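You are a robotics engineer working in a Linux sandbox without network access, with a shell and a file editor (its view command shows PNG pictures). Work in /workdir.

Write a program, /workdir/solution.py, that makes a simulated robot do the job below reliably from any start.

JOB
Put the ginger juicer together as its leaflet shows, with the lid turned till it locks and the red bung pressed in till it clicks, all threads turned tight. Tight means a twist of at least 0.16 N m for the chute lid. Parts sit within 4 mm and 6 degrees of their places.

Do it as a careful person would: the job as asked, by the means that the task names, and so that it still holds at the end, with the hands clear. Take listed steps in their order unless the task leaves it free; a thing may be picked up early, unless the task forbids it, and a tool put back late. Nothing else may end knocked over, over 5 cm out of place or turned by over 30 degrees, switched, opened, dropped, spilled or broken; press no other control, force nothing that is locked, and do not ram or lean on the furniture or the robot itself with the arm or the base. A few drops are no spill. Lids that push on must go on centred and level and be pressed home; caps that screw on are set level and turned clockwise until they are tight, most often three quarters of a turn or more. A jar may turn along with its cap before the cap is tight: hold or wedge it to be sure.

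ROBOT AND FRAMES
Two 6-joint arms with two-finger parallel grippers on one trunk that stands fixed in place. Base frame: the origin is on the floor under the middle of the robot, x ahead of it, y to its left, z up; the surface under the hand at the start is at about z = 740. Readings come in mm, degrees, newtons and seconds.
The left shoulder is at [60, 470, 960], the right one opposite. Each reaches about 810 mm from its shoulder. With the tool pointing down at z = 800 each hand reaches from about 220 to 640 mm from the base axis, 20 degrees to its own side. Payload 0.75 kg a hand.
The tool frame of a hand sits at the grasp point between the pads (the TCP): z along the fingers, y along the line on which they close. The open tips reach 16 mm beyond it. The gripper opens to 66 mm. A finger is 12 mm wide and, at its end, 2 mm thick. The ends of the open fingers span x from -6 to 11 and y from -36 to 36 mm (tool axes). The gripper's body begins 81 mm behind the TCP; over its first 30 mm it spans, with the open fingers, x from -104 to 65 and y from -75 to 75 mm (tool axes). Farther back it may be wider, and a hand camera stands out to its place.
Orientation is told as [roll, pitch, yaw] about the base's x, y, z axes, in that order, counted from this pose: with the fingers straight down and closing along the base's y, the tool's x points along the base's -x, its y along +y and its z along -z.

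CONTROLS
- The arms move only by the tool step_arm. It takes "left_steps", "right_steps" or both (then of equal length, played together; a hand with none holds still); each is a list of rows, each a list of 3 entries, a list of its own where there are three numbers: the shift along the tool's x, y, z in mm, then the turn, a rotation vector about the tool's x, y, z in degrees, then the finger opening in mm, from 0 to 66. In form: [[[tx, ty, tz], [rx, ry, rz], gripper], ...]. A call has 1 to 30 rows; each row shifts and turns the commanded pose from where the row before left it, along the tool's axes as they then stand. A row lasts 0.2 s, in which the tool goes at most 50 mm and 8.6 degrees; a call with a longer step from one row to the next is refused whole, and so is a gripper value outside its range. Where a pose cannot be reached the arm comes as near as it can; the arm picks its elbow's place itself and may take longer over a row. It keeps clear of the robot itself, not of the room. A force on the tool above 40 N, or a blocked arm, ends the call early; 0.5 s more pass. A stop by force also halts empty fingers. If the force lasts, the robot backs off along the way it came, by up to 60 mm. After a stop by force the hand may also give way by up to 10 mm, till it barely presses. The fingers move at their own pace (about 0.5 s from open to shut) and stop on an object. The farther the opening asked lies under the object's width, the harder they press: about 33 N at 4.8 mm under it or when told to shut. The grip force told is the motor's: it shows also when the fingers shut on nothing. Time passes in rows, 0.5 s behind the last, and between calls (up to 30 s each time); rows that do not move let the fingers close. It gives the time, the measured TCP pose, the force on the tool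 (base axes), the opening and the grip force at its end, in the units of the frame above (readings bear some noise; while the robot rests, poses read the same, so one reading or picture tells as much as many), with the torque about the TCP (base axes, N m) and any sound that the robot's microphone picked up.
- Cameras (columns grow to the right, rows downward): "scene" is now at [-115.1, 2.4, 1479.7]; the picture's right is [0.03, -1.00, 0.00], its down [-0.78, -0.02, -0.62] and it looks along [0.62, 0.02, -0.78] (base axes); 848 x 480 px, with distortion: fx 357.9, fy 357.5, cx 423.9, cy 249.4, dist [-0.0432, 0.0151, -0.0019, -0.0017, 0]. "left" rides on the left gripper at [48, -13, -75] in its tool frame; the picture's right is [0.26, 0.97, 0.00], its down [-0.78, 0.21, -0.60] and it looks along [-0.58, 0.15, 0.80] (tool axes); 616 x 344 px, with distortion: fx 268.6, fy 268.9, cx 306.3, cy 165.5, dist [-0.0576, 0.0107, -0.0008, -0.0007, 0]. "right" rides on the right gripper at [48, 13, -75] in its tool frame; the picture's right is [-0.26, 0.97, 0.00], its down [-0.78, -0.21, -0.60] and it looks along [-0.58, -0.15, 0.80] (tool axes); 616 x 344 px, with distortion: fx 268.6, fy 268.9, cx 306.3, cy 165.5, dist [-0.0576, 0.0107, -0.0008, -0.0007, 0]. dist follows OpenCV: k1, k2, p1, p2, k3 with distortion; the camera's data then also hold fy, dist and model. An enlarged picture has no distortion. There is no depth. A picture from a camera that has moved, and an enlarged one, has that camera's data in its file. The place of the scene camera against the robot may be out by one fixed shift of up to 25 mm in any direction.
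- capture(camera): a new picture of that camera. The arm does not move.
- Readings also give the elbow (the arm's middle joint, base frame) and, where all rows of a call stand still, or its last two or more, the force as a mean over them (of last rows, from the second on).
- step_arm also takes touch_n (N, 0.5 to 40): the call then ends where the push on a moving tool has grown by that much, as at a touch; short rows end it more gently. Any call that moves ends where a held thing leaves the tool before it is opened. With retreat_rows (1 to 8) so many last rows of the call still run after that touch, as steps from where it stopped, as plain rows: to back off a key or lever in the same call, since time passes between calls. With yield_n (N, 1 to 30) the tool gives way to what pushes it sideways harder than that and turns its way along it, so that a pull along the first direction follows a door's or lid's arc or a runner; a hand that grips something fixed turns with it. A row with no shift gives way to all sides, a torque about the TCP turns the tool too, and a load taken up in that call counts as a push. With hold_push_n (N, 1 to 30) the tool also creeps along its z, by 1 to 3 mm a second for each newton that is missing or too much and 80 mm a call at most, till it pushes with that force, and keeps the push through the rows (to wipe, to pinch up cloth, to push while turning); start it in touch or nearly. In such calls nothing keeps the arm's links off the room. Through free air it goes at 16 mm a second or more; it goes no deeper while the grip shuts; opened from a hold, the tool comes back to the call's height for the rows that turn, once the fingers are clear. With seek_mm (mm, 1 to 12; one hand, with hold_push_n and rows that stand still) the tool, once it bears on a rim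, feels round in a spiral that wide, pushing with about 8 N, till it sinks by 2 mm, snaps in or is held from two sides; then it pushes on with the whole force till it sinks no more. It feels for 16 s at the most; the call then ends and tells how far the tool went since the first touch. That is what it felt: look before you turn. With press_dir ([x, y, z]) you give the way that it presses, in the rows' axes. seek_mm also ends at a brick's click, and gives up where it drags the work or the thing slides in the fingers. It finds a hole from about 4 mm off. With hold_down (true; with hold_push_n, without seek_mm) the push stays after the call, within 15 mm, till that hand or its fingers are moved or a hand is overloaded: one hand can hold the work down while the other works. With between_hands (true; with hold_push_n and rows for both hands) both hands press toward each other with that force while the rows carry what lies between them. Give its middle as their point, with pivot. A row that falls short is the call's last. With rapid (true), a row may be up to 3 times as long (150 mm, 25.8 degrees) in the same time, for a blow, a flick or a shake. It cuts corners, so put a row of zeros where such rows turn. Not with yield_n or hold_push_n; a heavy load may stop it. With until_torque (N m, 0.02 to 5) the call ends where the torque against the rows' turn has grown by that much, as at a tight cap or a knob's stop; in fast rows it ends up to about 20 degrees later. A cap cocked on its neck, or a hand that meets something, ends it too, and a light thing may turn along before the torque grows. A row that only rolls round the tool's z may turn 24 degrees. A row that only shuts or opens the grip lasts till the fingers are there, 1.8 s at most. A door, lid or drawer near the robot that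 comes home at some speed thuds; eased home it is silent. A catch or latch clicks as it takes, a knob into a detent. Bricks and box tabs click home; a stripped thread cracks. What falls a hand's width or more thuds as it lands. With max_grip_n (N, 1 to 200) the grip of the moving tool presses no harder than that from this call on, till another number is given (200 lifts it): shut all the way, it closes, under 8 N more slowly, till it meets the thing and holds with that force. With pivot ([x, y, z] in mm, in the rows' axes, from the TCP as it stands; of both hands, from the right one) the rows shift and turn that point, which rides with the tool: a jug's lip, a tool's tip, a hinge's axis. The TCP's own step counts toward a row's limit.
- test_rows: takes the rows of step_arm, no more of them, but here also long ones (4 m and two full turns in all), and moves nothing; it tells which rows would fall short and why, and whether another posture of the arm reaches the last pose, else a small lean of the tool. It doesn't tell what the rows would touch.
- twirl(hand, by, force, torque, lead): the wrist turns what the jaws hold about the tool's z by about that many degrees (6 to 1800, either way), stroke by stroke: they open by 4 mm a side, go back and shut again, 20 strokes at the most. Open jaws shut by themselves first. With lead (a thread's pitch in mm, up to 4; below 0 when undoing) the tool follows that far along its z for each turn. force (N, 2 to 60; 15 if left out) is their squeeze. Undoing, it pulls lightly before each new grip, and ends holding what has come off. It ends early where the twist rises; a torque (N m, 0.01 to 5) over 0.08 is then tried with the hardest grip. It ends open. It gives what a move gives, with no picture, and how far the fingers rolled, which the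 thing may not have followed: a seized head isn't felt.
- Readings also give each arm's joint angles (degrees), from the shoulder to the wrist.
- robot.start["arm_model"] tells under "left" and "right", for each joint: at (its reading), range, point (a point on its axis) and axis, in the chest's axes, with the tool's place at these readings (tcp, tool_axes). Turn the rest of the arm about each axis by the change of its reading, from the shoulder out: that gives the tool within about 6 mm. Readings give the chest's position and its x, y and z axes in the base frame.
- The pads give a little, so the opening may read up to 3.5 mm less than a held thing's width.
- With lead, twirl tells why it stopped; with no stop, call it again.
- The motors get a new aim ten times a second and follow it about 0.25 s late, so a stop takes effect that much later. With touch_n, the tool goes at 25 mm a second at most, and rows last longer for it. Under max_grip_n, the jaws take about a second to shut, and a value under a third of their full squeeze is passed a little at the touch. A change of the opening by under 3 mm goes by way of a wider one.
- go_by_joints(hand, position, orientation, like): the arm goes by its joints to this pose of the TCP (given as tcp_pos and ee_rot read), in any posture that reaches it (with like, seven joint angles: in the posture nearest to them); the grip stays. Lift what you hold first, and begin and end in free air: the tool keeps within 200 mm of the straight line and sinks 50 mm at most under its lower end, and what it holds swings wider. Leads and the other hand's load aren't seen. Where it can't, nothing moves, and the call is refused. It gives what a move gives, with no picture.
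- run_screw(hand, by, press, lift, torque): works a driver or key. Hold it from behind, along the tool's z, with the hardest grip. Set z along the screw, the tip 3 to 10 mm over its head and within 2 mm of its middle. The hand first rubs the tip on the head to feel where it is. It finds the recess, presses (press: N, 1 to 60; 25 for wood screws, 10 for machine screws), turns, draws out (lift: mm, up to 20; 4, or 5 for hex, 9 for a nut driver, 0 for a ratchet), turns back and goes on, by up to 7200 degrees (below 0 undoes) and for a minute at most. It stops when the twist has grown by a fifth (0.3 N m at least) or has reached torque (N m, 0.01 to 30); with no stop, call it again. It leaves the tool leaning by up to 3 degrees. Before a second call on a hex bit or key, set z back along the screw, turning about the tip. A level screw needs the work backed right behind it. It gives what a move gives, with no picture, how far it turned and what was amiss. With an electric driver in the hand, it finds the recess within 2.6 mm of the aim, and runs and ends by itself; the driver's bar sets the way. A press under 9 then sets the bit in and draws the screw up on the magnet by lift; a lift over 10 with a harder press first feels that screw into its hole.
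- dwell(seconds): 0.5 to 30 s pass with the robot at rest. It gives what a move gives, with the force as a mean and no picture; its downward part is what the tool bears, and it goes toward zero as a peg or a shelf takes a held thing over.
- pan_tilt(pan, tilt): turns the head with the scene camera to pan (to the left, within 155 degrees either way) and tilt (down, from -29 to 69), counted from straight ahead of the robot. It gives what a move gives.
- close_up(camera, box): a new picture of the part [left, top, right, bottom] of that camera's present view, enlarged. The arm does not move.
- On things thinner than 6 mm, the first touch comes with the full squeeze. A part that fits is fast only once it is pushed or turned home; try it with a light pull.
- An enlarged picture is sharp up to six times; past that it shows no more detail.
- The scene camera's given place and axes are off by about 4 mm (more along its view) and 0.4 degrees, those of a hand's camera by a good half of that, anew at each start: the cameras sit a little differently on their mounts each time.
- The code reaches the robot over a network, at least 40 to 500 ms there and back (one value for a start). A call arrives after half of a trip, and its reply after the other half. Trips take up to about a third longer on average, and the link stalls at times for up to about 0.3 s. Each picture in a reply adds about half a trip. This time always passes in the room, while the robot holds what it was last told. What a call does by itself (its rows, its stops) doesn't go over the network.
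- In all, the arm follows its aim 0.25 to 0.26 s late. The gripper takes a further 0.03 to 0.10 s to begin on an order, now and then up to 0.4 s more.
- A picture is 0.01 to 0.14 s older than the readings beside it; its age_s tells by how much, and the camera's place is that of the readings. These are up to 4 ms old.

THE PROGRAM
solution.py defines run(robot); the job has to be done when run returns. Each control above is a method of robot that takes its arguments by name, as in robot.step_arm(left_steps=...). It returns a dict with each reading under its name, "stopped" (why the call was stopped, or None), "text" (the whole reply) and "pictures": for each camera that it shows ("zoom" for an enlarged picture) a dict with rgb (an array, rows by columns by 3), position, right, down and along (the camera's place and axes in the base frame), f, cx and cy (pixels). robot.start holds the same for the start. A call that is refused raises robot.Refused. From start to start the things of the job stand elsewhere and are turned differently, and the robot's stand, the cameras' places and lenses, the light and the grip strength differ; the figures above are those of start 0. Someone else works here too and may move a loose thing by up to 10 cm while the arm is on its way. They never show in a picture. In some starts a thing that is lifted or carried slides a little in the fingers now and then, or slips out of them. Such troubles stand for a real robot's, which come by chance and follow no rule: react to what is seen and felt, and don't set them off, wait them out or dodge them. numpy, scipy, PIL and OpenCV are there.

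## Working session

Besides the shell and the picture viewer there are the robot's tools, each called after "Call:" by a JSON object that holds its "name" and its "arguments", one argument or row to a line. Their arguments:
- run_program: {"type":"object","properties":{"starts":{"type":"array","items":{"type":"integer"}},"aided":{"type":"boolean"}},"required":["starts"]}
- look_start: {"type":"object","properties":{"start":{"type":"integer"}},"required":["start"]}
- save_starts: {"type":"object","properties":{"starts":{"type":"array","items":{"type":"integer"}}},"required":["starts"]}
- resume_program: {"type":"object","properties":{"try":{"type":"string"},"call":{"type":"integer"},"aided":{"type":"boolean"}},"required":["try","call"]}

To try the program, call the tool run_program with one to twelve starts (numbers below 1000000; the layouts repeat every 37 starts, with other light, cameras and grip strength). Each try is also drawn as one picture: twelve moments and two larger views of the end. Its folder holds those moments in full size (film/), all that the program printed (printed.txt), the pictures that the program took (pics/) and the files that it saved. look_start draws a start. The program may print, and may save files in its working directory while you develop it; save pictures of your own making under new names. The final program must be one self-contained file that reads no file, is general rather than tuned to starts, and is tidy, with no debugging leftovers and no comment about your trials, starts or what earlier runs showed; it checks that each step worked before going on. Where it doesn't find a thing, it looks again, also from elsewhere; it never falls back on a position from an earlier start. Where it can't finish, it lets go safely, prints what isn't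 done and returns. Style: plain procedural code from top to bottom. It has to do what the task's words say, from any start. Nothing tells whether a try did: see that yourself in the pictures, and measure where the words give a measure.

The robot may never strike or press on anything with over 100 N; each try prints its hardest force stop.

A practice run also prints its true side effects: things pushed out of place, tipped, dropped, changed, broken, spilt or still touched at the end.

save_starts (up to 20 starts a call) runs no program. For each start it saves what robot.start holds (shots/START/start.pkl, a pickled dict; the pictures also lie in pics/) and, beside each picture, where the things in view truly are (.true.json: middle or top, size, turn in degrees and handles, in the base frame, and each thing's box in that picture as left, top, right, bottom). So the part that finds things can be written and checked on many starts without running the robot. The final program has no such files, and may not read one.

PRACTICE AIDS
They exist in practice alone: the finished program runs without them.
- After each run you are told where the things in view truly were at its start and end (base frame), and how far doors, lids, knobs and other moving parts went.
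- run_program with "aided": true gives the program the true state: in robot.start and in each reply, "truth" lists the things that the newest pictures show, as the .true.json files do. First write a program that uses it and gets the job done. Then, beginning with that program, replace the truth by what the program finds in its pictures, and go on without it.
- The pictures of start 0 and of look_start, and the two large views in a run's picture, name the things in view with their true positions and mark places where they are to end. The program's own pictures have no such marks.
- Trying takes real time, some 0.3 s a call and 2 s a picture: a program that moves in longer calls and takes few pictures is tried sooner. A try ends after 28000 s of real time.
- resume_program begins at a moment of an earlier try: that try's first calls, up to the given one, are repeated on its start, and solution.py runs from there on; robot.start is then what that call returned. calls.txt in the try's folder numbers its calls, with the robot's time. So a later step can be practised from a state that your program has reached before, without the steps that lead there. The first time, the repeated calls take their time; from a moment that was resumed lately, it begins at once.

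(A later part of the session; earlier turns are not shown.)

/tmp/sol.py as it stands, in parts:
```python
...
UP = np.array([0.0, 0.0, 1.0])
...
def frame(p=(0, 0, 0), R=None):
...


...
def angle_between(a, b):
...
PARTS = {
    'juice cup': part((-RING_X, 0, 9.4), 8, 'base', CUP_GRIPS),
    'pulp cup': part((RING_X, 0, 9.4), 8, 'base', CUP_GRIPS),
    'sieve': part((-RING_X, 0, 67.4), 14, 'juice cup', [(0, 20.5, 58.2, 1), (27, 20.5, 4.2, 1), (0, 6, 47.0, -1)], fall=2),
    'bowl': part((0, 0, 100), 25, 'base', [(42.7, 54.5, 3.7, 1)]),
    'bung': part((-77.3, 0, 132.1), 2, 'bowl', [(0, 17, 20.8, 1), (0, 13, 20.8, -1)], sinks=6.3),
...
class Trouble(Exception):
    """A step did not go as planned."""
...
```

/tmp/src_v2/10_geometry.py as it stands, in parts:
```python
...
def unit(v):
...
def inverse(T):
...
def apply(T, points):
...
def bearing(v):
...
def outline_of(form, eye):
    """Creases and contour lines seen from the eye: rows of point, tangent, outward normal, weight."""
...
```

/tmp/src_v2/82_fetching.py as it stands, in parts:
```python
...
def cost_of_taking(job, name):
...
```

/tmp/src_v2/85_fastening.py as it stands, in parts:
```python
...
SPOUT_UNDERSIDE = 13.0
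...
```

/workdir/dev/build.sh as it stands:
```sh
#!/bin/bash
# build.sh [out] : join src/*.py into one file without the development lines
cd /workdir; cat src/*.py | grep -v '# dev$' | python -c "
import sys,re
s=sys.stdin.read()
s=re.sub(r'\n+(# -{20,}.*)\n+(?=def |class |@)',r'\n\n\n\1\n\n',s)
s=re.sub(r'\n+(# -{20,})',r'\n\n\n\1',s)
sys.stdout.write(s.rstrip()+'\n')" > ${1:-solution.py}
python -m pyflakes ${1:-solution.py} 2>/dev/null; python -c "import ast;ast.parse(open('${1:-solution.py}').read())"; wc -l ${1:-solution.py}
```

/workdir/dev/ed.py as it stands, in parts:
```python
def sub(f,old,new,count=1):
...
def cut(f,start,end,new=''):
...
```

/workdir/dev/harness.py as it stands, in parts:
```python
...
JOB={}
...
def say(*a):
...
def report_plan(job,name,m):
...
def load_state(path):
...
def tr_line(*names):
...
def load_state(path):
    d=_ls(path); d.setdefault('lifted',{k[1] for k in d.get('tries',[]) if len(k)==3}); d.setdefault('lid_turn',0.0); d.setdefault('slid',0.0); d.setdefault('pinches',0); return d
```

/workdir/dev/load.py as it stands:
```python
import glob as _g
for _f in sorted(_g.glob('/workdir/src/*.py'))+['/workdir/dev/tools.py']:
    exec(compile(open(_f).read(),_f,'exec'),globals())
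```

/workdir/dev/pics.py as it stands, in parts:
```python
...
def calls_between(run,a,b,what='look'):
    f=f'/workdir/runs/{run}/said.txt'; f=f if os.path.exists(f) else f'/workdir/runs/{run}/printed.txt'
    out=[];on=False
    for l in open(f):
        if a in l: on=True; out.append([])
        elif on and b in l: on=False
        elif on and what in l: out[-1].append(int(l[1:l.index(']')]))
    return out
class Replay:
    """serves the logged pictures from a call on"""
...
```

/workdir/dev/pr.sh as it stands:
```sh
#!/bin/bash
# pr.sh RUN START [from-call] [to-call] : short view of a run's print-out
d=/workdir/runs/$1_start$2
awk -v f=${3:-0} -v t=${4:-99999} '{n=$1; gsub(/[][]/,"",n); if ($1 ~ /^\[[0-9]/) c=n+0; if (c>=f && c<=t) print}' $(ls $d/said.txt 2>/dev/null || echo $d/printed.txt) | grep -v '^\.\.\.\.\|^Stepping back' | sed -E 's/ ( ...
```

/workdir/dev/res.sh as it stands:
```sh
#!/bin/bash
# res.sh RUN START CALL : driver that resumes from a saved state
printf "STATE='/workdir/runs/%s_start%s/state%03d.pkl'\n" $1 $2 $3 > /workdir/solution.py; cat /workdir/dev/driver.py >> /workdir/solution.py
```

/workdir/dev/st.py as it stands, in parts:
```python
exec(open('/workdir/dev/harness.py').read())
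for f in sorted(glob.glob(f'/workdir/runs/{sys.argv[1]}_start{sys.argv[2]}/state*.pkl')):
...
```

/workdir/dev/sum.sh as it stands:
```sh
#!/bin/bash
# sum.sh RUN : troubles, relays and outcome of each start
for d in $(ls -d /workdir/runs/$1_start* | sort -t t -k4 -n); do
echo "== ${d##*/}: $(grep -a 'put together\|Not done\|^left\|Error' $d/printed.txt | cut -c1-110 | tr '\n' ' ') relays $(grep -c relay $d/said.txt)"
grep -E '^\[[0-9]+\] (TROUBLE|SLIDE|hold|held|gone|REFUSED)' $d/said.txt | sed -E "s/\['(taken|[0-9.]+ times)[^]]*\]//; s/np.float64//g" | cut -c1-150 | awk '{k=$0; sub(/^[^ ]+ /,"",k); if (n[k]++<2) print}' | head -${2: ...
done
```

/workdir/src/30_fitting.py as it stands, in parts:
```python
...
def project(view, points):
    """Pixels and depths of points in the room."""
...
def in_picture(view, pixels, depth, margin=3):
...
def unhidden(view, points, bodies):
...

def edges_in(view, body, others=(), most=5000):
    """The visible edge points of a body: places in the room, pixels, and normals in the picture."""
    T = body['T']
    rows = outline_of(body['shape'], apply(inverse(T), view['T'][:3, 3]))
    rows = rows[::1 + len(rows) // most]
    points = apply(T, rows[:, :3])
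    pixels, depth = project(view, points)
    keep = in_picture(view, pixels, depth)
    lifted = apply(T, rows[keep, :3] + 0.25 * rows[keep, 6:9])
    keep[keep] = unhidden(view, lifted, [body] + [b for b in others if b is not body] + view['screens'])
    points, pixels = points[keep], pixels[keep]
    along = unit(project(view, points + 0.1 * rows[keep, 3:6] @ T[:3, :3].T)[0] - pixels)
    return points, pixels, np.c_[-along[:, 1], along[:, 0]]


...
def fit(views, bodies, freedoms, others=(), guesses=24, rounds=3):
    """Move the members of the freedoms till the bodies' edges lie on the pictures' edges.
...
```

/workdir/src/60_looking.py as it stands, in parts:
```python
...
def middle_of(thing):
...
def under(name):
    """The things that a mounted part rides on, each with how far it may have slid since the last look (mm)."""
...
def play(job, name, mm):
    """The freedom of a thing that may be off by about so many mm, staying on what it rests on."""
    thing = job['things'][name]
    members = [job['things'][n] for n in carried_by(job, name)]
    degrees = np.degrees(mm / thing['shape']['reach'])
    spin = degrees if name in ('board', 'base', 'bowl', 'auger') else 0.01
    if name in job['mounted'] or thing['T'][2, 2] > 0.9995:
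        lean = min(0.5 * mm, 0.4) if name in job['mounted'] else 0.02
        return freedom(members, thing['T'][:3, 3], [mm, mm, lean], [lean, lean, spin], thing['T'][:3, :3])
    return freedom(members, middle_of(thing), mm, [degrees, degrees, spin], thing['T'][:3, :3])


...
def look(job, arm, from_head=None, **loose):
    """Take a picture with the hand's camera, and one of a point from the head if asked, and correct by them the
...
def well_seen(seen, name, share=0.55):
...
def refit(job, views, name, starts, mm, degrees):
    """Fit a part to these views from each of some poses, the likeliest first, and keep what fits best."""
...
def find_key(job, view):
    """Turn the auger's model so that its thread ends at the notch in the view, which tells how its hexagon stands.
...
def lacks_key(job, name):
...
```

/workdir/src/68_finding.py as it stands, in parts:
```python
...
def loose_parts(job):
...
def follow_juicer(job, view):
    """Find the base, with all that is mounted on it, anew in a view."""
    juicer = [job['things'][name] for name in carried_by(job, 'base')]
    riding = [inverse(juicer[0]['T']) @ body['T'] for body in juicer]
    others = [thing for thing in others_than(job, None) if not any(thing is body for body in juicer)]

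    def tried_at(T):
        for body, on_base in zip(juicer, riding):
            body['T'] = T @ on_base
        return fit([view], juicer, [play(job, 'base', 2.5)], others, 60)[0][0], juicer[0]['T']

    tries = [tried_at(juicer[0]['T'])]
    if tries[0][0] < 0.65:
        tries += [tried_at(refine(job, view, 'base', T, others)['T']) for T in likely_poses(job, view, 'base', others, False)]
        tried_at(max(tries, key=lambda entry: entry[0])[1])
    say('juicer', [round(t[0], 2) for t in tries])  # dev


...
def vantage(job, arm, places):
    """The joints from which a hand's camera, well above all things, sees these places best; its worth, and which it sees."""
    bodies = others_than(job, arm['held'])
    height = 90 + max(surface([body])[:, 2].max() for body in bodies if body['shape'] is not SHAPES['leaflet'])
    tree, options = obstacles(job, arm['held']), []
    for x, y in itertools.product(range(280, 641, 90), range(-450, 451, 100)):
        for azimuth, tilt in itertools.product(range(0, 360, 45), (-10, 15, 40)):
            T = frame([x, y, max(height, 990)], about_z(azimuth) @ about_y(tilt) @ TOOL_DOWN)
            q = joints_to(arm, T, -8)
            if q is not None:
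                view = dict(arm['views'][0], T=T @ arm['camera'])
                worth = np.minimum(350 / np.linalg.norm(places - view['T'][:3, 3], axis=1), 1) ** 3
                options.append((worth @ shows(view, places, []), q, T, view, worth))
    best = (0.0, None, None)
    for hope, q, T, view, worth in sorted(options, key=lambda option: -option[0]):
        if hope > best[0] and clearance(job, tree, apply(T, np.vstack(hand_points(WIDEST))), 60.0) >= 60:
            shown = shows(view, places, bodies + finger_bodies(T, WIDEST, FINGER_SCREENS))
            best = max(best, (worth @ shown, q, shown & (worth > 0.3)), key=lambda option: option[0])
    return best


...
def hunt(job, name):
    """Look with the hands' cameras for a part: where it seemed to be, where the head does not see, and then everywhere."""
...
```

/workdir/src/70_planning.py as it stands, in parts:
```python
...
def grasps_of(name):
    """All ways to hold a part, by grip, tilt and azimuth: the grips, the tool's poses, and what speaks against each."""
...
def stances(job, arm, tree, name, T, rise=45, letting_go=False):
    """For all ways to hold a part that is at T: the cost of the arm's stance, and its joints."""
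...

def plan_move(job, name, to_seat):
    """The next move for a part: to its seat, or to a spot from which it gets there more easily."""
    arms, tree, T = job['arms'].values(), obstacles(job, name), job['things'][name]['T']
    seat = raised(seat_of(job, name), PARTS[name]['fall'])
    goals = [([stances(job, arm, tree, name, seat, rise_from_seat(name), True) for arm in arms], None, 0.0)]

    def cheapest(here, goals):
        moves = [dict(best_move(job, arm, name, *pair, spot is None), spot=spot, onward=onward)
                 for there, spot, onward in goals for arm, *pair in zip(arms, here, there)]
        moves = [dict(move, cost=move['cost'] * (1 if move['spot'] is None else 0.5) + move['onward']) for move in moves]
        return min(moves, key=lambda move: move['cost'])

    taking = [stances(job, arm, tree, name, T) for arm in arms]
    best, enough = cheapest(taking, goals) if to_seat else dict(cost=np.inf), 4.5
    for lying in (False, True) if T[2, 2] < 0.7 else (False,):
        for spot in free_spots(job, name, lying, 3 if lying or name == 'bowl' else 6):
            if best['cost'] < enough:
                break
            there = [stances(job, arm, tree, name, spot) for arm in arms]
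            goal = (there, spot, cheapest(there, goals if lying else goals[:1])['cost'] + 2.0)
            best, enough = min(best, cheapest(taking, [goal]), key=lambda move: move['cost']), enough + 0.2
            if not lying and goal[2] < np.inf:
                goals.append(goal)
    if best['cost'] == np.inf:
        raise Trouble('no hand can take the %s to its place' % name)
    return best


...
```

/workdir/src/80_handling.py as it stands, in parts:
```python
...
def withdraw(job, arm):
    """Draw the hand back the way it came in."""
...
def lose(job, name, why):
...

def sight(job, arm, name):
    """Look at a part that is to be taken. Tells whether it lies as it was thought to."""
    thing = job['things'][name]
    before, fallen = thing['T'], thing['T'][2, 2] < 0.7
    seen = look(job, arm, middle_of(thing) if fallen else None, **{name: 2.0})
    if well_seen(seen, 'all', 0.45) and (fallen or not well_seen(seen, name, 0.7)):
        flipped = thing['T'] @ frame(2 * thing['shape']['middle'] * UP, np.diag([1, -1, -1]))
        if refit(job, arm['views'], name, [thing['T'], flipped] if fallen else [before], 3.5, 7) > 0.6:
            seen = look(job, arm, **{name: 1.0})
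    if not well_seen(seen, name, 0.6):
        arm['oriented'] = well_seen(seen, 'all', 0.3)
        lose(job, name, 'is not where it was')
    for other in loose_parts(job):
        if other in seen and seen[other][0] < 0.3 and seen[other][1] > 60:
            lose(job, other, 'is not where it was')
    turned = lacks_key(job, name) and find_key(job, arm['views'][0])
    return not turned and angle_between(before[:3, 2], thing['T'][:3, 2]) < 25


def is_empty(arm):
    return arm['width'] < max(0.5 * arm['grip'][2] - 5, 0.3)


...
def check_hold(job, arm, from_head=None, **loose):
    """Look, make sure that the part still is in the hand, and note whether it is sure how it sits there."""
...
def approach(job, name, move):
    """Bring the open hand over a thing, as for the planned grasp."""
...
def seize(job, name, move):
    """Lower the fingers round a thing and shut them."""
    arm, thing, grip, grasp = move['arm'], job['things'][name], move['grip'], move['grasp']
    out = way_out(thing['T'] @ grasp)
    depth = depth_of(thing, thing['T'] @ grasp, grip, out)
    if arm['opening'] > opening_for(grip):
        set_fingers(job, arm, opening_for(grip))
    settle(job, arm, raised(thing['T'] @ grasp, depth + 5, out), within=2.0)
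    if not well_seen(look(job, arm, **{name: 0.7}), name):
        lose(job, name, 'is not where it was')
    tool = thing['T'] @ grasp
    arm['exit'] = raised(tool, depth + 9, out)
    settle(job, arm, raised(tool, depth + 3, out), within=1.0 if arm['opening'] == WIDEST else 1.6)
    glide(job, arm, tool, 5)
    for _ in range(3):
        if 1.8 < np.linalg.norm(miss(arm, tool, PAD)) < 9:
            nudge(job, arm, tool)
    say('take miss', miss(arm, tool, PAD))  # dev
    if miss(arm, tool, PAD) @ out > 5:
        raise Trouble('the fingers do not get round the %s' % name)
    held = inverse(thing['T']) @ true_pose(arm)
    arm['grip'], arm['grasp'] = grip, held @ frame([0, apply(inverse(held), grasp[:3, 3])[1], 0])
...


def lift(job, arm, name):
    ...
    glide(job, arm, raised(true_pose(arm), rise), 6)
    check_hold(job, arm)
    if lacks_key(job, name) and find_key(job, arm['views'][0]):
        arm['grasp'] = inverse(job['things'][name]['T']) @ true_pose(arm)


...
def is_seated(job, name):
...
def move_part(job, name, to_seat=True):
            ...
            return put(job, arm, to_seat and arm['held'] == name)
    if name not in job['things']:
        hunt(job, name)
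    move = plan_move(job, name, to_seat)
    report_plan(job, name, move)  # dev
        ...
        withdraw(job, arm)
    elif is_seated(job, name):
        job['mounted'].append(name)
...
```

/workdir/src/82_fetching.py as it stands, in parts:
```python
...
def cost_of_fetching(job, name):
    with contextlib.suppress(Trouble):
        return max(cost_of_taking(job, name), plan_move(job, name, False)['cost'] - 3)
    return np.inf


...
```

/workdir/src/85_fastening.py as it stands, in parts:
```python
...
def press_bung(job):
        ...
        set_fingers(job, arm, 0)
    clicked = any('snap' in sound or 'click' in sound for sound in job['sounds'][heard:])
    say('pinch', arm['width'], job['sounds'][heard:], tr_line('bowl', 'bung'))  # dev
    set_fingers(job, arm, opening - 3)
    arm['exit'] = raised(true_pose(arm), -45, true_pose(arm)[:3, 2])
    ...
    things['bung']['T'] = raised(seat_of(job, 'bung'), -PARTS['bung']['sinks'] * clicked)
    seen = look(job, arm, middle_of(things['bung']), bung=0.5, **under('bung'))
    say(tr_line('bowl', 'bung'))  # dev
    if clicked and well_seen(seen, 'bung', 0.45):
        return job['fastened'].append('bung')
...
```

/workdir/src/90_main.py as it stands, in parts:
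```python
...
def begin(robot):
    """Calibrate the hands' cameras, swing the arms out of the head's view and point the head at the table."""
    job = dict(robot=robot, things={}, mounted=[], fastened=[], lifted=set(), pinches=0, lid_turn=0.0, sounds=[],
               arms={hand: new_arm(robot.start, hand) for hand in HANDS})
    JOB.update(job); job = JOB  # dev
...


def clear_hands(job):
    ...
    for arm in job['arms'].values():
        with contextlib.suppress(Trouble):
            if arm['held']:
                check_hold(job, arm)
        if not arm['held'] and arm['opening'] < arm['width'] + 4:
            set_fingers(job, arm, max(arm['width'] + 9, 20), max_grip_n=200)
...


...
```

```bash
cd /workdir; bash dev/sum.sh 040 8; ls runs/040_start20 | head -30; cat runs/040_start20/said.txt | sed -n 1,400p | grep -n "bowl" | head -40
```

```text
== 040_start16: The juicer is put together.  relays 3
== 040_start17: The juicer is put together.  relays 2
[102] TROUBLE a move was stopped: stopped in row 9 (left hand): the held thing left the tool; the commanded pose is now the measured one ['stopped in 
[104] hold 0.0 (0.23741242613407737, 70)
[118] TROUBLE the sieve is not where it was 
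== 040_start18: The juicer is put together.  relays 4
[185] held [0.78, 0.71, 0.57, 0.76, 0.64, 0.43, 0.7, 0.59, 0.49, 0.62, 0.72, 0.77, 0.52, 0.43, 0.47, 0.3]
== 040_start19: The juicer is put together.  relays 0
== 040_start20: Not done: mount the bowl, mount the bung, fasten the bung, mount the cage, mount the strainer, mount the auger  relays 2
[134] held [0.61, 0.57, 0.56, 0.57, 0.19, 0.12, 0.56, 0.57, 0.55, 0.18, 0.15, 0.56, 0.47, 0.46, 0.17, 0.14]
[140] held [0.6, 0.57, 0.56, 0.57, 0.2, 0.16, 0.57, 0.57, 0.44, 0.19, 0.15, 0.56, 0.42, 0.39, 0.2, 0.15]
[152] TROUBLE the bowl is not where it was 
[164] TROUBLE the bowl is not where it was 
== 040_start21: The juicer is put together.  relays 0
[229] TROUBLE the auger is not where it was 
== 040_start23: The juicer is put together.  relays 1
[137] held [0.79, 0.75, 0.75, 0.73, 0.64, 0.6, 0.74, 0.74, 0.7, 0.54, 0.37, 0.73, 0.67, 0.73, 0.36, 0.41]
[246] TROUBLE the auger is not where it was 
== 040_start24: Not done: mount the bung, fasten the bung, mount the cage, mount the strainer, mount the auger, mount the lid,  relays 1
[28] TROUBLE a pose is out of reach 
[204] TROUBLE the bung is not in the spout 
[214] TROUBLE no hand can take the bung to its place 
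[222] TROUBLE no hand can take the bung to its place 
== 040_start25: The juicer is put together.  relays 3
[31] TROUBLE a straight move is out of reach 
[40] gone pusher
== 040_start26: The juicer is put together.  relays 2
[83] held [0.91]
[135] hold 0.0 (0.6796128327961538, 335)
[135] TROUBLE the bowl is not in the hand []
[243] hold 0.0 (0.6441454628260733, 226)
[243] TROUBLE the cage is not in the hand ['stopped in row 1 (left hand): the held thing left the tool; the commanded pose is now the measured one']
== 040_start28: The juicer is put together.  relays 4
== 040_start9: The juicer is put together.  relays 4
[269] TROUBLE a move was stopped: stopped in row 8 (left hand): the held thing left the tool; the commanded pose is now the measured one ['stopped in 
[271] hold 0.0 (0.16666666666666666, 6)
calls.txt
film
film.png
log.pkl
look012.jpg
look016.jpg
look018.jpg
look020.jpg
look024.jpg
look027.jpg
look029.jpg
look032.jpg
look035.jpg
look036.jpg
look041.jpg
look043.jpg
look049.jpg
look052.jpg
look053.jpg
look055.jpg
look056.jpg
look061.jpg
look064.jpg
look065.jpg
look069.jpg
look071.jpg
look076.jpg
look079.jpg
look080.jpg
look082.jpg
3:[12] look l board=0.78/110 base=0.68/846 bowl=0.67/556 strai=0.69/282 cage=0.68/162 all=0.68/1956 shift [  3.  -11.1   0.7  -0.5   0.5  -1.2] 
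31:[53] look l base=0.79/887 bowl=0.83/29 juice=0.97/280 hoppe=0.72/37 all=0.79/975 shift [-0.   0.8 -0.3 -0.1  0.1  0.1]  juice cup: e [ 0.5 -0.3 -0. ] tilt 0.1/0 foot 789.0
38:[65] look l base=0.80/939 bowl=0.87/72 juice=0.94/296 cage=0.81/44 hoppe=0.74/80 all=0.83/1446 shift [ 0.2 -0.1  0.1 -0.   0.1 -0.1]  juice cup: e [ 1.  -0.8 -0.2] tilt 0.2/0 foot 762.0
68:[107] look l base=0.83/901 bowl=0.89/87 pulp =1.00/34 juice=0.95/132 cage=0.84/61 sieve=0.82/240 hoppe=0.85/157 all=0.85/1388 shift [ 0.1  0.4  0.1 -0.1  0.1  0. ]  sieve: e [ 0.7 -1.   0.6] tilt 0.2/0 foot 853.0
70:[110] look l base=0.80/879 bowl=0.88/60 pulp =0.79/34 juice=0.93/112 cage=0.87/37 sieve=0.82/238 hoppe=0.84/97 all=0.82/1234 shift [-0.  0.  0. -0.  0. -0.]  sieve: e [ 0.6 -0.3 -0.1] tilt 0.1/0 foot 839.0
76:[118] look l base=0.81/932 bowl=0.91/84 pulp =1.00/34 juice=0.98/56 cage=0.84/77 sieve=0.94/280 hoppe=0.88/150 all=0.86/1629 shift [ 0.  -0.2  0.  -0.1  0.  -0.1]  sieve: e [ 1.  -0.4 -0.1] tilt 0.1/0 foot 820.0
79:[118] STEP move_part ['bowl'] 75
80:[118] PLAN bowl left (-42.7, 54.5, 3.7, 1) tilt 30 cost 3.6 relay [ 368. -144.  752.] 1.0
81:[121] look l bowl=0.73/357 strai=0.90/67 all=0.76/428 shift [ 1.  -0.4  1.1  0.1  0.3  0.1]  bowl: e [ 2.5 -0.9 -0.3] tilt 0.0/0 foot 752.0
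82:[123] look l bowl=0.71/347 strai=1.00/38 all=0.73/389 shift [ 0.5 -0.1  0.1  0.1  0.1 -0.1]  bowl: e [ 2.6 -1.  -0.3] tilt 0.0/0 foot 752.0
86:[128] look l bowl=0.67/259 shift [-0.4 -0.2 -0.1 -0.   0.1 -0. ]  bowl: e [ 2.8 -1.2 -0.2] tilt 0.8/0 foot 778.0
87:[131] look l board=0.95/17 base=0.75/89 bowl=0.51/262 bung=0.83/70 holde=0.43/41 all=0.72/231 shift [-0.3 -0.2  0.4 -0.  -0.1  0. ]  bowl: e [-0.7 -0.1 -0.6] tilt 1.2/1 foot 767.0
88:[134] look l board=0.82/75 base=0.84/87 bowl=0.57/774 bung=0.73/149 hoppe=0.98/115 holde=0.76/82 all=0.82/522 shift [-0.1 -0.2  0.1  0.  -0.1 -0. ]  bowl: e [-0.9  0.4 -0.5] tilt 0.9/1 foot 766.0
90:[135] look l board=0.85/16 base=0.79/85 bowl=0.50/263 bung=0.70/70 holde=0.44/41 all=0.70/226 shift [-0. -0.  0. -0. -0.  0.]  bowl: e [-1.  -0.5 -0.6] tilt 1.2/1 foot 765.0
93:[137] look l board=0.95/16 base=0.81/71 bowl=0.53/264 bung=0.72/69 holde=0.82/41 all=0.79/206 shift [-0.2  0.1 -0.1 -0.  -0.  -0. ]  bowl: e [-0.6  0.2 -0.8] tilt 0.1/2 foot 755.0
94:[140] look l board=0.85/70 base=0.78/72 bowl=0.55/775 bung=0.73/148 hoppe=0.96/114 holde=0.86/82 all=0.83/495 shift [ 0.1 -0.1  0.1  0.1  0.  -0. ]  bowl: e [-0.4  0.  -0.3] tilt 1.1/2 foot 755.0
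96:[141] look l board=0.95/16 base=0.77/71 bowl=0.50/263 bung=0.70/69 holde=0.78/41 all=0.76/206 shift [-0. -0.  0. -0. -0.  0.]  bowl: e [-0.2 -0.3 -0.6] tilt 0.1/2 foot 755.0
98:[144] look l base=0.83/66 bowl=0.54/274 bung=0.74/69 holde=0.88/41 all=0.81/197 shift [-0.1  0.1 -0.1  0.  -0.   0. ]  bowl: e [-0.9  0.  -0.5] tilt 1.4/1 foot 752.0
99:[144] seat miss bowl [ 0.84 -2.31  1.06]
100:[148] look l board=0.84/73 base=0.79/98 bowl=0.65/790 pulp =0.91/20 bung=0.70/150 hoppe=0.95/174 holde=0.84/82 all=0.73/1387 shift [-0.1 -0.   0.1 -0.  -0.  -0. ]  bowl: e [-0.6 -0.2 -0.3] tilt 0.0/0 foot 752.0
101:[148] refit bowl [(78, 0.58, array([ 369.5, -146. ,  752. ]), 0.2), (67, 0.59, array([ 369.5, -146. ,  752. ]), 0.2)]
102:[148] STEP move_part ['bowl'] 87
103:[148] PLAN bowl right (-42.7, 54.5, 3.7, 1) tilt 44 cost 1.5 
104:[152] look r board=0.79/22 bowl=0.59/287 hoppe=0.92/84 all=0.67/393 shift [-0.9 -0.4  0.   0.   0.1 -0.2]  bowl: e [-1.4 -0.7 -0.3] tilt 0.2/0 foot 752.0
105:[152] refit bowl [(8, 0.52, array([ 369.8, -149.9,  754.5]), 4.0)]
106:[152] TROUBLE the bowl is not where it was ['taken']
109:[162] STEP move_part ['bowl'] 98
110:[162] PLAN bowl right (-42.7, 54.5, 3.7, 1) tilt 44 cost 1.5 
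111:[164] look r board=0.86/22 hoppe=0.90/90 bowl=0.59/287 all=0.67/399 shift [-0.1 -0.3 -0.1  0.   0.1 -0.2]  bowl: e [-1.3 -0.8 -0.3] tilt 0.0/0 foot 752.0
112:[164] refit bowl [(12, 0.54, array([ 369.8, -149.8,  754.4]), 3.7)]
113:[164] TROUBLE the bowl is not where it was ['taken']
116:[174] STEP move_part ['bowl'] 108
117:[174] PLAN bowl right (-42.7, 54.5, 3.7, 1) tilt 44 cost 1.5 
118:[176] look r board=0.83/22 hoppe=0.87/91 bowl=0.61/292 all=0.68/405 shift [ 0.1 -0.3 -0.   0.   0.1 -0.1]  bowl: e [-1.1 -0.8 -0.3] tilt 0.0/0 foot 752.0
119:[176] refit bowl [(14, 0.54, array([ 370.2, -149.7,  754.3]), 3.7)]
120:[178] look r board=0.80/21 bowl=0.37/297 all=0.42/331 shift [-0.1 -0.2  0.3 -0.   0.   0. ]  bowl: e [ 0.2 -2.   1.4] tilt 3.7/0 foot 752.0
121:[178] TROUBLE the bowl is not where it was ['taken']
124:[188] STEP move_part ['bowl'] 119
125:[188] PLAN bowl right (-42.7, 54.5, 3.7, 1) tilt 44 cost 1.5 
126:[190] look r board=0.83/22 hoppe=0.90/87 bowl=0.60/295 all=0.68/404 shift [-0.4 -0.5 -0.1 -0.   0.  -0.1]  bowl: e [-1.4 -0.8 -0.3] tilt 0.0/0 foot 752.0
```

```bash
cd /workdir; mkdir -p /tmp/w; cat > /tmp/t_bowl.py <<'EOF'
import os; os.chdir('/tmp/w')
exec(open('/workdir/dev/harness.py').read()); exec(open('/workdir/dev/pics.py').read())
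report_look=lambda *a:None
old_edges=edges_in
OP={}
def new_edges(view, body, others=(), most=5000):
    T = body['T']
    rows = outline_of(body['shape'], apply(inverse(T), view['T'][:3, 3]))
    rows = rows[::1 + len(rows) // most]
    points = apply(T, rows[:, :3])
    pixels, depth = project(view, points)
    keep = in_picture(view, pixels, depth)
    lifted = apply(T, rows[keep, :3] + 0.25 * rows[keep, 6:9])
    form=body['shape']
    opaque = dict(form, solids=[dict(solid, colour='grey') for solid in form['solids']])
    keep[keep] = unhidden(view, lifted, [dict(body,shape=opaque)] + [b for b in others if b is not body] + view['screens'])
    points, pixels = points[keep], pixels[keep]
    along = unit(project(view, points + 0.1 * rows[keep, 3:6] @ T[:3, :3].T)[0] - pixels)
    return points, pixels, np.c_[-along[:, 1], along[:, 0]]
for s in (20,9,16,17,18,19,21,23,24,25,26,28):
    run=f'040_start{s}'
    lines=open(f'/workdir/runs/{run}/said.txt').read().splitlines()
    n=0
    for i,l in enumerate(lines):
        if 'PLAN bowl' in l and n<2:
            n+=1
            st=int(l[1:l.index(']')]); hand=l.split()[3]
            nx=[x for x in lines[i+1:] if ' look ' in x][0]; c=int(nx[1:nx.index(']')])
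            out=[]
            for fn in (old_edges,new_edges):
                edges_in=fn
                job=load_state(f'/workdir/runs/{run}/state{st:03d}.pkl'); r=Replay(run,c); job['robot']=r
                arm=job['arms'][hand]; arm['width']=r.L[c-1][2].get(hand+'_width',23.7); JOB.update(job)
                seen=look(job,arm,bowl=2.0)
                b=job['things']['bowl']['T']
                out.append(f"{seen['bowl'][0]:.2f}/{seen['bowl'][1]} {b[:3,3].round(1)} y{bearing(b[:3,0]):.1f}")
            print(s,c,' | '.join(out),flush=True)
EOF
export OMP_NUM_THREADS=1 OPENBLAS_NUM_THREADS=1; timeout 550 python /tmp/t_bowl.py
```

```text
20 121 0.73/357 [639.9 400.1 752. ] y79.7 | 0.87/251 [639.9 400.  752. ] y79.7
20 152 0.59/287 [ 368.6 -146.5  752. ] y-0.3 | 0.70/219 [ 368.6 -146.2  752. ] y-0.2
9 119 0.79/466 [676.  281.1 752. ] y2.1 | 0.89/337 [675.9 280.9 752. ] y2.0
16 132 0.73/249 [594.3 311.8 752. ] y-60.8 | 0.82/154 [594.  312.3 752. ] y-60.7
17 154 0.81/427 [530.8 283.5 752. ] y-105.7 | 0.91/319 [530.8 283.4 752. ] y-105.7
18 116 0.62/304 [632.2 370.8 752. ] y93.1 | 0.78/206 [632.2 370.8 752. ] y93.1
18 139 0.68/339 [ 409.3 -110.1  751.8] y135.2 | 0.84/251 [ 409.4 -110.3  751.8] y135.2
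19 100 0.81/340 [534.8 400.7 752. ] y-90.4 | 0.93/247 [534.7 400.8 752. ] y-90.3
21 102 0.80/340 [405.7 321.2 752.6] y99.5 | 0.95/219 [405.7 321.3 752.4] y99.4
23 99 0.80/268 [490.6 304.9 752. ] y150.9 | 0.88/159 [490.6 304.6 752. ] y151.0
24 118 0.78/354 [593.3 246.9 752. ] y62.7 | 0.93/254 [593.1 246.6 752. ] y62.8
24 140 0.84/378 [355.2 -17.1 752.1] y0.1 | 0.89/268 [355.1 -17.2 752.1] y0.1
25 163 0.67/318 [625.1 434.2 752. ] y6.9 | 0.84/181 [625.  434.3 752. ] y7.0
26 128 0.72/283 [589.3 347.3 752. ] y-90.0 | 0.80/183 [589.5 347.4 752. ] y-89.9
26 144 0.76/270 [586.6 348.3 752. ] y-90.1 | 0.85/168 [586.5 348.5 752. ] y-89.9
28 148 0.68/474 [692.8 354.4 749.3] y172.1 | 0.87/320 [691.8 352.8 751.1] y172.2
28 174 0.75/304 [399.3 -61.  751.3] y179.9 | 0.81/206 [399.2 -61.1 751.3] y179.9
```

View /workdir/runs/040_start20/look152.jpg

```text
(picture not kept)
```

```bash
cd /workdir; cp -r src /tmp/src_v3; cat > /tmp/e1.py <<'EOF'
exec(open('/workdir/dev/ed.py').read())
sub('30_fitting.py','''def edges_in(view, body, others=(), most=5000):''','''def opaque(body):
    """A body as it screens itself: little shows through a clear wall where the light glares on it."""
    return dict(body, shape=dict(body['shape'], solids=[dict(solid, colour='grey') for solid in body['shape']['solids']]))


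def edges_in(view, body, others=(), most=5000):''')
sub('30_fitting.py',"unhidden(view, lifted, [body] + [b","unhidden(view, lifted, [opaque(body)] + [b")
sub('65_survey.py','''    opaque = dict(form, solids=[dict(solid, colour='grey') for solid in form['solids']])
    keep[keep] = unhidden(view, points[keep], [dict(body, shape=opaque)] + others)''','''    keep[keep] = unhidden(view, points[keep], [opaque(body)] + others)''')
sub('60_looking.py',"    spin = degrees if name in ('board', 'base', 'bowl', 'auger') else 0.01\n","    spin = {'board': degrees, 'base': degrees, 'bowl': 2.7 * degrees, 'auger': degrees}.get(name, 0.01)\n")
sub('68_finding.py','''    say('juicer', [round(t[0], 2) for t in tries])  # dev
''','''    if 'bowl' in job['mounted']:
        fit([view], juicer, [play(job, 'base', 0.5), play(job, 'bowl', 1.2)], others, 60)
    say('juicer', [round(t[0], 2) for t in tries])  # dev
''')
# pinch
sub('85_fastening.py','''    clicked = any('snap' in sound or 'click' in sound for sound in job['sounds'][heard:])
''','''    clicked = any('snap' in sound or 'click' in sound for sound in job['sounds'][heard:])
    home = abs(arm['width'] - (top - PARTS['bung']['sinks'] - SPOUT_UNDERSIDE)) < 3
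''')
sub('85_fastening.py','''    seen = look(job, arm, middle_of(things['bung']), bung=0.5, **under('bung'))
    say(tr_line('bowl', 'bung'))  # dev
    if clicked and well_seen(seen, 'bung', 0.45):''','''    seen = look(job, arm, middle_of(things['bung']), bung=0.5, bowl=1.5, base=0.3)
    say(tr_line('bowl', 'bung'))  # dev
    if clicked and (home or well_seen(seen, 'bung', 0.45)):''')
# planning
sub('70_planning.py','''def plan_move(job, name, to_seat):''','''def vain_cost(job, name):
    """What speaks against each way to hold a part for being like one that was tried in vain."""
    tools = job['things'][name]['T'] @ grasps_of(name)[1]
    apart = [np.linalg.norm((tools - tried)[..., :3, :] / [0.6, 0.6, 0.6, 25], axis=(-2, -1)) for tried in job['tried'][name]]
    return 2.0 * sum(np.exp(-distance ** 2) for distance in apart)


def plan_move(job, name, to_seat):''')
sub('70_planning.py','''    taking = [stances(job, arm, tree, name, T) for arm in arms]
''','''    taking = [(costs + vain_cost(job, name), joints) for costs, joints in (stances(job, arm, tree, name, T) for arm in arms)]
''')
sub('70_planning.py','''    if best['cost'] == np.inf:
        raise Trouble('no hand can take the %s to its place' % name)
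    return best''','''    return best''')
sub('82_fetching.py','''    with contextlib.suppress(Trouble):
        return max(cost_of_taking(job, name), plan_move(job, name, False)['cost'] - 3)
    return np.inf
''','''    return max(cost_of_taking(job, name), plan_move(job, name, False)['cost'] - 3)
''')
# handling
cut('80_handling.py','def sight(job, arm, name):','def is_empty(arm):','''def is_there(job, seen, name, share):
    """Whether a thing shows where it is thought to be. Less is asked of one that has been found there time and again."""
    return well_seen(seen, name, max(share - 0.06 * len(job['tried'][name][1:]), 0.42))


def sight(job, arm, name):
    """Look at a part that is to be taken. Tells whether it lies as it was thought to."""
    thing = job['things'][name]
    before, fallen = thing['T'], thing['T'][2, 2] < 0.7
    seen = look(job, arm, middle_of(thing) if fallen else None, **{name: 2.0})
    if well_seen(seen, 'all', 0.45) and (fallen or not well_seen(seen, name, 0.7)):
        fitted, flipped = thing['T'], thing['T'] @ frame(2 * thing['shape']['middle'] * UP, np.diag([1, -1, -1]))
        share = refit(job, arm['views'], name, [fitted, flipped] if fallen else [before], 3.5, 7)
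        if share > 0.6 and (fallen or not well_seen(seen, name, share - 0.05)):
            seen = look(job, arm, **{name: 1.0})
        else:
            thing['T'] = fitted
    if not is_there(job, seen, name, 0.6):
        arm['oriented'] = well_seen(seen, 'all', 0.3)
        lose(job, name, 'is not where it was')
    for other in loose_parts(job):
        if other in seen and seen[other][0] < 0.3 and seen[other][1] > 60 and len(job['tried'][name]) < 3:
            lose(job, other, 'is not where it was')
    turned = lacks_key(job, name) and find_key(job, arm['views'][0])
    return not turned and angle_between(before[:3, 2], thing['T'][:3, 2]) < 25


''')
sub('80_handling.py',"    if not well_seen(look(job, arm, **{name: 0.7}), name):","    if not is_there(job, look(job, arm, **{name: 0.7}), name, 0.55):")
sub('80_handling.py','''    check_hold(job, arm)
    if lacks_key''','''    check_hold(job, arm)
    job['tried'][name].clear()
    if lacks_key''')
cut('80_handling.py',"    if name not in job['things']:\n        hunt(job, name)\n    move = plan_move","    elif is_seated(job, name):",'''    if name not in job['things'] or job['things'][name].pop('doubtful', False) or len(job['tried'][name]) % 3 == 2:
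        hunt(job, name)
    thing, move = job['things'][name], plan_move(job, name, to_seat)
    if move['cost'] == np.inf:
        thing['doubtful'] = True
        raise Trouble('no hand can take the %s to its place' % name)
    report_plan(job, name, move)  # dev
    arm = move['arm']
    job['tried'][name].append(thing['T'] @ move['grasp'])
    approach(job, name, move)
    if not sight(job, arm, name):
        job['tried'][name].pop()
        withdraw(job, arm)
''')
sub('90_main.py',"lifted=set(), pinches=0, lid_turn=0.0, sounds=[],\n               arms=","lifted=set(), tried=collections.defaultdict(list),\n               pinches=0, lid_turn=0.0, sounds=[], arms=")
EOF
cat dev/ed.py; python /tmp/e1.py; sed -i "s/d.setdefault('pinches',0); return d/d.setdefault('pinches',0); d.setdefault('tried',collections.defaultdict(list)); return d/" dev/harness.py; tail -32 src/80_handling.py; bash dev/build.sh /tmp/sol.py
```

```text
def sub(f,old,new,count=1):
    p='/workdir/src/'+f+'.py'; s=open(p).read()
    assert s.count(old)>=1,(f,old[:60]); assert count==0 or s.count(old)==count,(f,old[:60],s.count(old))
    open(p,'w').write(s.replace(old,new))
def cut(f,start,end,new=''):
    p='/workdir/src/'+f+'.py'; s=open(p).read(); i=s.index(start); j=s.index(end,i+1) if end else len(s)
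    open(p,'w').write(s[:i]+new+s[j:])
    rest = place()
    released = let_go(job, arm, rest)
    job['mounted'] += [name] * (spot is None)
    look(job, arm, middle_of(job['things'][name]), **{name: 1.0}, **loose)
    share = refit(job, arm['views'], name, [job['things'][name]['T'], released], *((1.0, 1.5) if spot is None else (2.5, 4)))
    if share < 0.5:
        lose(job, name, 'has not stayed where it was put')
    if spot is None and not is_seated(job, name):
        job['mounted'].remove(name)


def move_part(job, name, to_seat=True):
    """One move of a part towards its seat; onto it only if that is asked for."""
    for arm in job['arms'].values():
        if arm['held']:
            take_bearings(job, arm)
            return put(job, arm, to_seat and arm['held'] == name)
    if name not in job['things']:
        hunt(job, name)
    move = plan_move(job, name, to_seat)
    report_plan(job, name, move)  # dev
    arm = move['arm']
    approach(job, name, move)
    if not sight(job, arm, name):
        withdraw(job, arm)
    elif is_seated(job, name):
        job['mounted'].append(name)
        withdraw(job, arm)
    else:
        seize(job, name, move)
        lift(job, arm, name)
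        put(job, arm, to_seat, move['spot'])
2299 /tmp/sol.pyTraceback (most recent call last):
  File "/tmp/e1.py", line 2, in <module>
    sub('30_fitting.py','''def edges_in(view, body, others=(), most=5000):''','''def opaque(body):
    ~~~^^^^^^^^^^^^^^^^^^^^^^^^^^^^^^^^^^^^^^^^^^^^^^^^^^^^^^^^^^^^^^^^^^^^^^^^^^^^^^^^^^^^^^^^^^^
        """A body as it screens itself: little shows through a clear wall where the light glares on it."""
        ^^^^^^^^^^^^^^^^^^^^^^^^^^^^^^^^^^^^^^^^^^^^^^^^^^^^^^^^^^^^^^^^^^^^^^^^^^^^^^^^^^^^^^^^^^^^^^^^^^
    ...<2 lines>...
    
    
    def edges_in(view, body, others=(), most=5000):''')
    ^^^^^^^^^^^^^^^^^^^^^^^^^^^^^^^^^^^^^^^^^^^^^^^^^^^
  File "<string>", line 2, in sub
FileNotFoundError: [Errno 2] No such file or directory: '/workdir/src/30_fitting.py.py'
```

```bash
cd /workdir; sed -i -E "s/(sub|cut)\('([0-9a-z_]+)\.py'/\1('\2'/" /tmp/e1.py; python /tmp/e1.py; tail -32 src/80_handling.py; bash dev/build.sh /tmp/sol.py; bash dev/res.sh 040 24 190; grep -n "STEP" runs/040_start24/said.txt | sed -n 8,16p
```

```text
    if share < 0.5:
        lose(job, name, 'has not stayed where it was put')
    if spot is None and not is_seated(job, name):
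        job['mounted'].remove(name)


def move_part(job, name, to_seat=True):
    """One move of a part towards its seat; onto it only if that is asked for."""
    for arm in job['arms'].values():
        if arm['held']:
            take_bearings(job, arm)
            return put(job, arm, to_seat and arm['held'] == name)
    if name not in job['things'] or job['things'][name].pop('doubtful', False) or len(job['tried'][name]) % 3 == 2:
        hunt(job, name)
    thing, move = job['things'][name], plan_move(job, name, to_seat)
    if move['cost'] == np.inf:
        thing['doubtful'] = True
        raise Trouble('no hand can take the %s to its place' % name)
    report_plan(job, name, move)  # dev
    arm = move['arm']
    job['tried'][name].append(thing['T'] @ move['grasp'])
    approach(job, name, move)
    if not sight(job, arm, name):
        job['tried'][name].pop()
        withdraw(job, arm)
    elif is_seated(job, name):
        job['mounted'].append(name)
        withdraw(job, arm)
    else:
        seize(job, name, move)
        lift(job, arm, name)
        put(job, arm, to_seat, move['spot'])
2323 /tmp/sol.py
77:[113] STEP move_part ['bowl'] 77
94:[136] STEP move_part ['bowl'] 84
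118:[166] STEP move_part ['bung'] 91
137:[190] STEP press_bung [] 96
154:[214] STEP move_part ['bung'] 102
158:[222] STEP move_part ['bung'] 110
162:[230] STEP move_part ['bung'] 118
166:[238] STEP move_part ['bung'] 125
170:[246] STEP move_part ['bung'] 132
```

```bash
cd /workdir; ls runs | grep start22; d=$(ls -d runs/*_start22 | tail -1); echo $d; bash dev/pr.sh $(basename $d | cut -d_ -f1) 22 | grep -v "look\|nudge" | head -60; ls $d | grep "state\|survey"; ls shots/22 2>/dev/null
```

```text
010_start22
027_start22
032_start22
034_start22
035_start22
runs/035_start22
start [490. 23.9 878.6] [-3.3, -2.7, 3.5] 10.9 None [492.0, 30.0, 816.0] -90.0 0 [752.0, 880.0] [430.0, 30.0, 746.0] [49.1, 48.3, 0.0, 53.8, -0.8, 48.6, 5.5]
up6 [489.9 23.7 878.8] [-6.7, -7.3, -4.0] 10.9 None [492.0, 30.0, 816.0] -90.0 0 [752.0, 880.0] [430.0, 30.0, 746.0] [49.1, 48.3, 0.0, 53.7, -0.8, 48.8, 5.5]
up12 [489.1 23.1 879.] [-6.3, -6.9, -6.4] 10.9 None [492.0, 29.0, 816.0] -90.0 0 [752.0, 880.0] [430.0, 30.0, 746.0] [49.2, 48.3, 0.0, 53.5, -0.7, 49.4, 5.6]
up18 [487.4 21.5 878.9] [-1.4, -2.1, -5.8] 10.9 None [490.0, 27.0, 816.0] -90.0 0 [752.0, 880.0] [430.0, 30.0, 746.0] [49.1, 48.3, 0.0, 53.1, -0.6, 50.6, 5.6]
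up24 [486.1 20.6 879.3] [-9.4, -10.8, -11.2] 10.9 None [489.0, 26.0, 816.0] -89.0 0 [752.0, 880.0] [430.0, 30.0, 746.0] [49.1, 48.3, 0.0, 52.9, -0.4, 51.5, 5.3]
side15 [483.2 17. 879.] [20.7, 28.0, -7.3] 10.9 None [486.0, 23.0, 816.0] -89.0 0 [752.0, 880.0] [429.0, 29.0, 746.0] [48.9, 46.5, 0.0, 56.6, 0.3, 48.7, 4.1]
side30 [476.1 7.4 879.2] [19.3, 27.9, -6.7] 10.9 None [479.0, 14.0, 816.0] -88.0 0 [752.0, 880.0] [429.0, 28.0, 746.0] [48.7, 43.7, 0.0, 61.8, 1.1, 46.5, 2.5]
side45 [469.9 -2.4 879.3] [15.7, 21.9, -7.7] 10.9 None [473.0, 4.0, 816.0] -86.0 0 [752.0, 880.0] [429.0, 27.0, 746.0] [48.3, 41.2, 0.0, 66.4, 2.1, 44.6, 0.7]
side60 [465.3 -12.2 879.6] [15.8, 26.6, -7.9] 10.9 None [468.0, -6.0, 816.0] -85.0 0 [752.0, 880.0] [428.0, 27.0, 746.0] [47.8, 39.0, 0.0, 70.4, 3.2, 42.8, -1.0]
side75 [461.5 -23.4 879.7] [13.3, 27.0, -9.6] 10.9 None [464.0, -17.0, 816.0] -82.0 0 [752.0, 880.0] [428.0, 25.0, 746.0] [47.1, 36.9, 0.0, 74.2, 4.3, 41.3, -2.9]
side90 [459.2 -36.3 879.7] [11.6, 25.1, -9.7] 10.5 None [462.0, -30.0, 816.0] -80.0 0 [752.0, 880.0] [428.0, 24.0, 746.0] [46.2, 34.9, 0.0, 77.7, 5.5, 40.0, -5.0]
side105 [459.4 -50.8 879.9] [10.7, 23.9, -7.8] 10.5 None [462.0, -44.0, 816.0] -79.0 0 [752.0, 880.0] [430.0, 14.0, 746.0] [45.0, 33.0, 0.0, 81.0, 6.7, 38.9, -7.1]
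pics
start.pkl
```

```bash
cd /workdir; for r in 027 032 034; do echo "=== $r"; bash dev/pr.sh $r 22 | grep -v "look\|nudge" | head -30; ls runs/${r}_start22 | grep "state\|survey" | tr '\n' ' '; done; ls runs/*_start59 runs/*_start96 2>/dev/null | head -3
```

```text
=== 027
survey.pkl === 032
[10] SURVEY missing [] fix [-7.96 12.13] hopper:e118
[10] STEP [('mount', 'juice cup')] 41
[10] PLAN juice cup left (0, 58, 56.8, 1) tilt 22 cost 0.2 
[19] take miss [0.4 -0. 0.4]
[20] width 55.4
[26] hover miss [-0.81 0.41 -1.95]
[29] hover miss [0.47 0.64 -0.35]
[34] seat miss juice cup [0.8 -0.94 0.86]
[38] refit juice cup [(129, 0.96, ([498.2, 116.7, 761.9]), 0.2), (130, 0.97, ([498.2, 116.7, 761.9]), 0.2)]
[38] seated? juice cup [0.82 0.59 0.52] 0.21409727212948163
[38] STEP [('mount', 'pulp cup')] 52
[38] PLAN pulp cup right (0, 58, 56.8, 1) tilt 22 cost 0.2 
[50] take miss [0.89 -0.2 0.32]
[51] width 56.2
[57] hover miss [0.05 0.2 -0.16]
[62] hover miss [0.39 -0.59 0.39]
[66] seat miss pulp cup [1.18 0.31 1.22]
[70] refit pulp cup [(146, 0.97, ([499.4, -80. , 762.1]), 0.1), (146, 0.97, ([499.4, -80. , 762.1]), 0.1)]
[70] seated? pulp cup [-0.6 1.05 0.71] 0.08817877829049542
[70] STEP [('mount', 'sieve')] 62
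[70] PLAN sieve right (0, 20.5, 58.2, 1) tilt 22 cost 2.7 relay [300. -53. 752.] 1.0
[77] take miss [-0.22 -0.48 0.24]
[78] width 55.4
[83] hover miss [-0.9 -1.5 -0.24]
[85] hover miss [0.44 0.36 0.32]
[87] seat miss sieve [0.44 0.39 0.56]
[91] refit sieve [(161, 0.98, ([302. , -50.6, 752.2]), 0.3), (161, 0.98, ([302. , -50.6, 752.2]), 0.3)]
[91] STEP [('mount', 'sieve')] 70
[91] PLAN sieve left (0, 20.5, 58.2, 1) tilt 12 cost 0.6 
[100] take miss [0.61 0.16 0.76]
state010.pkl state038.pkl state070.pkl state091.pkl state119.pkl state132.pkl state158.pkl state179.pkl state204.pkl state218.pkl state242.pkl state269.pkl state297.pkl state321.pkl state377.pkl state389.pkl state397.pkl state405.pkl state413.pkl state421.pkl state429.pkl state437.pkl state445.pkl state453.pkl survey010.jpg survey132.jpg survey380.jpg survey389.jpg survey397.jpg survey405.jpg survey413.jpg survey421.jpg survey429.jpg survey437.jpg survey445.jpg survey453.jpg === 034
[10] SURVEY missing ['hopper'] fix [-8.06 12.09] 
[10] STEP fetch ['juice cup'] 33
[15] SURVEY missing [] fix [-8.06 12.09] 
[15] FETCH hopper inf inf [((11.103234382810784), -140), ((inf), -110), ((inf), -80), ((inf), -50), ((5.835859954107352), 50), ((5.505834837196434), 80), ((5.805834837196434), 110), ((6.105834837196435), 140)]
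[15] SLIDE 80 right 0.3976276794410101 base:[493.0, 30.0, 816.0] y-90 t0 [752.0, 880.0]
[25] take miss [-0.5 0.69 0.12]
[26] width 10.9
[27] slid 48.46497788826705 ([11.5, 25.5, -7.1], [-0.25, -0.03, 0.0]) [] base:[465.0, -17.0, 816.0] y-83 t0 [752.0, 880.0]
[31] TROUBLE the base has not followed the hand ['5.87 times; it has an f, cx and cy of its own']
[40] gone juice cup 0.42078115852202996 195
[40] gone pulp cup 0.3908550475701038 191
[40] gone sieve 0.5097514954550522 188
[40] gone bowl 0.44981968720457766 681
[40] gone bung 0.2660826860249013 79
[40] gone cage 0.4868448171884064 470
[40] gone strainer 0.4622347388676046 317
[40] gone lid 0.46904891455663406 374
[40] SURVEY missing [] fix [-8.06 12.09] 
[40] STEP fetch ['hopper'] 72
[40] FETCH hopper 8.653905399894176 inf []
[40] TROUBLE no hand can take the hopper to its place ['2.89 times; it has an f, cx and cy of its own']
[48] SURVEY missing [] fix [-8.06 12.09] 
[48] STEP fetch ['hopper'] 89
[48] FETCH hopper 8.653930321115432 inf []
[48] TROUBLE no hand can take the hopper to its place ['2.89 times; it has an f, cx and cy of its own']
[56] SURVEY missing [] fix [-8.06 12.09] 
[56] STEP fetch ['hopper'] 102
[56] FETCH hopper 8.653947296790998 inf []
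[56] TROUBLE no hand can take the hopper to its place ['2.89 times; it has an f, cx and cy of its own']
[64] SURVEY missing [] fix [-8.06 12.09] 
state010.pkl state040.pkl state048.pkl state056.pkl state064.pkl state072.pkl state080.pkl state103.pkl state157.pkl state173.pkl state198.pkl state223.pkl state251.pkl state277.pkl state303.pkl state329.pkl state355.pkl state381.pkl state407.pkl state433.pkl state459.pkl survey010.jpg survey015.jpg survey040.jpg survey048.jpg survey056.jpg survey064.jpg survey072.jpg survey080.jpg survey103.jpg survey157.jpg survey255.jpg survey259.jpg survey262.jpg survey266.jpg survey268.jpg survey277.jpg survey280.jpg survey285.jpg survey288.jpg survey292.jpg survey294.jpg survey303.jpg survey306.jpg survey311.jpg survey314.jpg survey318.jpg survey320.jpg survey329.jpg survey332.jpg survey337.jpg survey340.jpg survey344.jpg survey346.jpg survey355.jpg survey358.jpg survey363.jpg survey366.jpg survey370.jpg survey372.jpg survey381.jpg survey384.jpg survey389.jpg survey392.jpg survey396.jpg survey398.jpg survey407.jpg survey410.jpg survey415.jpg survey418.jpg survey422.jpg survey424.jpg survey433.jpg survey436.jpg survey441.jpg survey444.jpg survey448.jpg survey450.jpg survey459.jpg survey462.jpg survey467.jpg survey470.jpg survey474.jpg survey476.jpg survey485.jpg 
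```

Call:
{"name": "look_start", "arguments": {
  "start": 22
}}

```text
time: 0.0
left_tcp_pos: [343.4, 79.8, 1001.0]
left_ee_rot: [0.7, 0.6, -0.2]
left_ft_force: [-0.2, 0.4, 0.0]
left_ft_torque: [-0.01, 0.01, 0.02]
left_width: 65.9
left_finger_force: 0.1
left_joint angles: [54.0, 26.1, 0.0, 64.4, 0.1, 90.5, 53.7]
left_elbow: [168.8, 319.9, 1203.1]
right_tcp_pos: [309.6, -169.7, 1097.1]
right_ee_rot: [-0.7, 0.6, 0.2]
right_ft_force: [0.1, -0.6, 0.2]
right_ft_torque: [-0.01, -0.01, 0.02]
right_width: 65.9
right_finger_force: 0.1
right_joint angles: [50.2, 7.3, 0.0, 73.7, 0.1, 99.9, 50.0]
right_elbow: [122.0, -395.1, 1250.0]
chest position: [0.1, -0.1, 960.0]
chest axes: [[1.0, 0.0, 0.0], [0.0, 1.0, 0.0], [0.0, 0.0, 1.0]]
head pan, tilt: [5.8, 54.5]
pictures: runs/041_start22/pics/000_scene.png, runs/041_start22/pics/000_right.png, runs/041_start22/pics/000_left.png
```

View /workdir/runs/034_start22/survey040.jpg

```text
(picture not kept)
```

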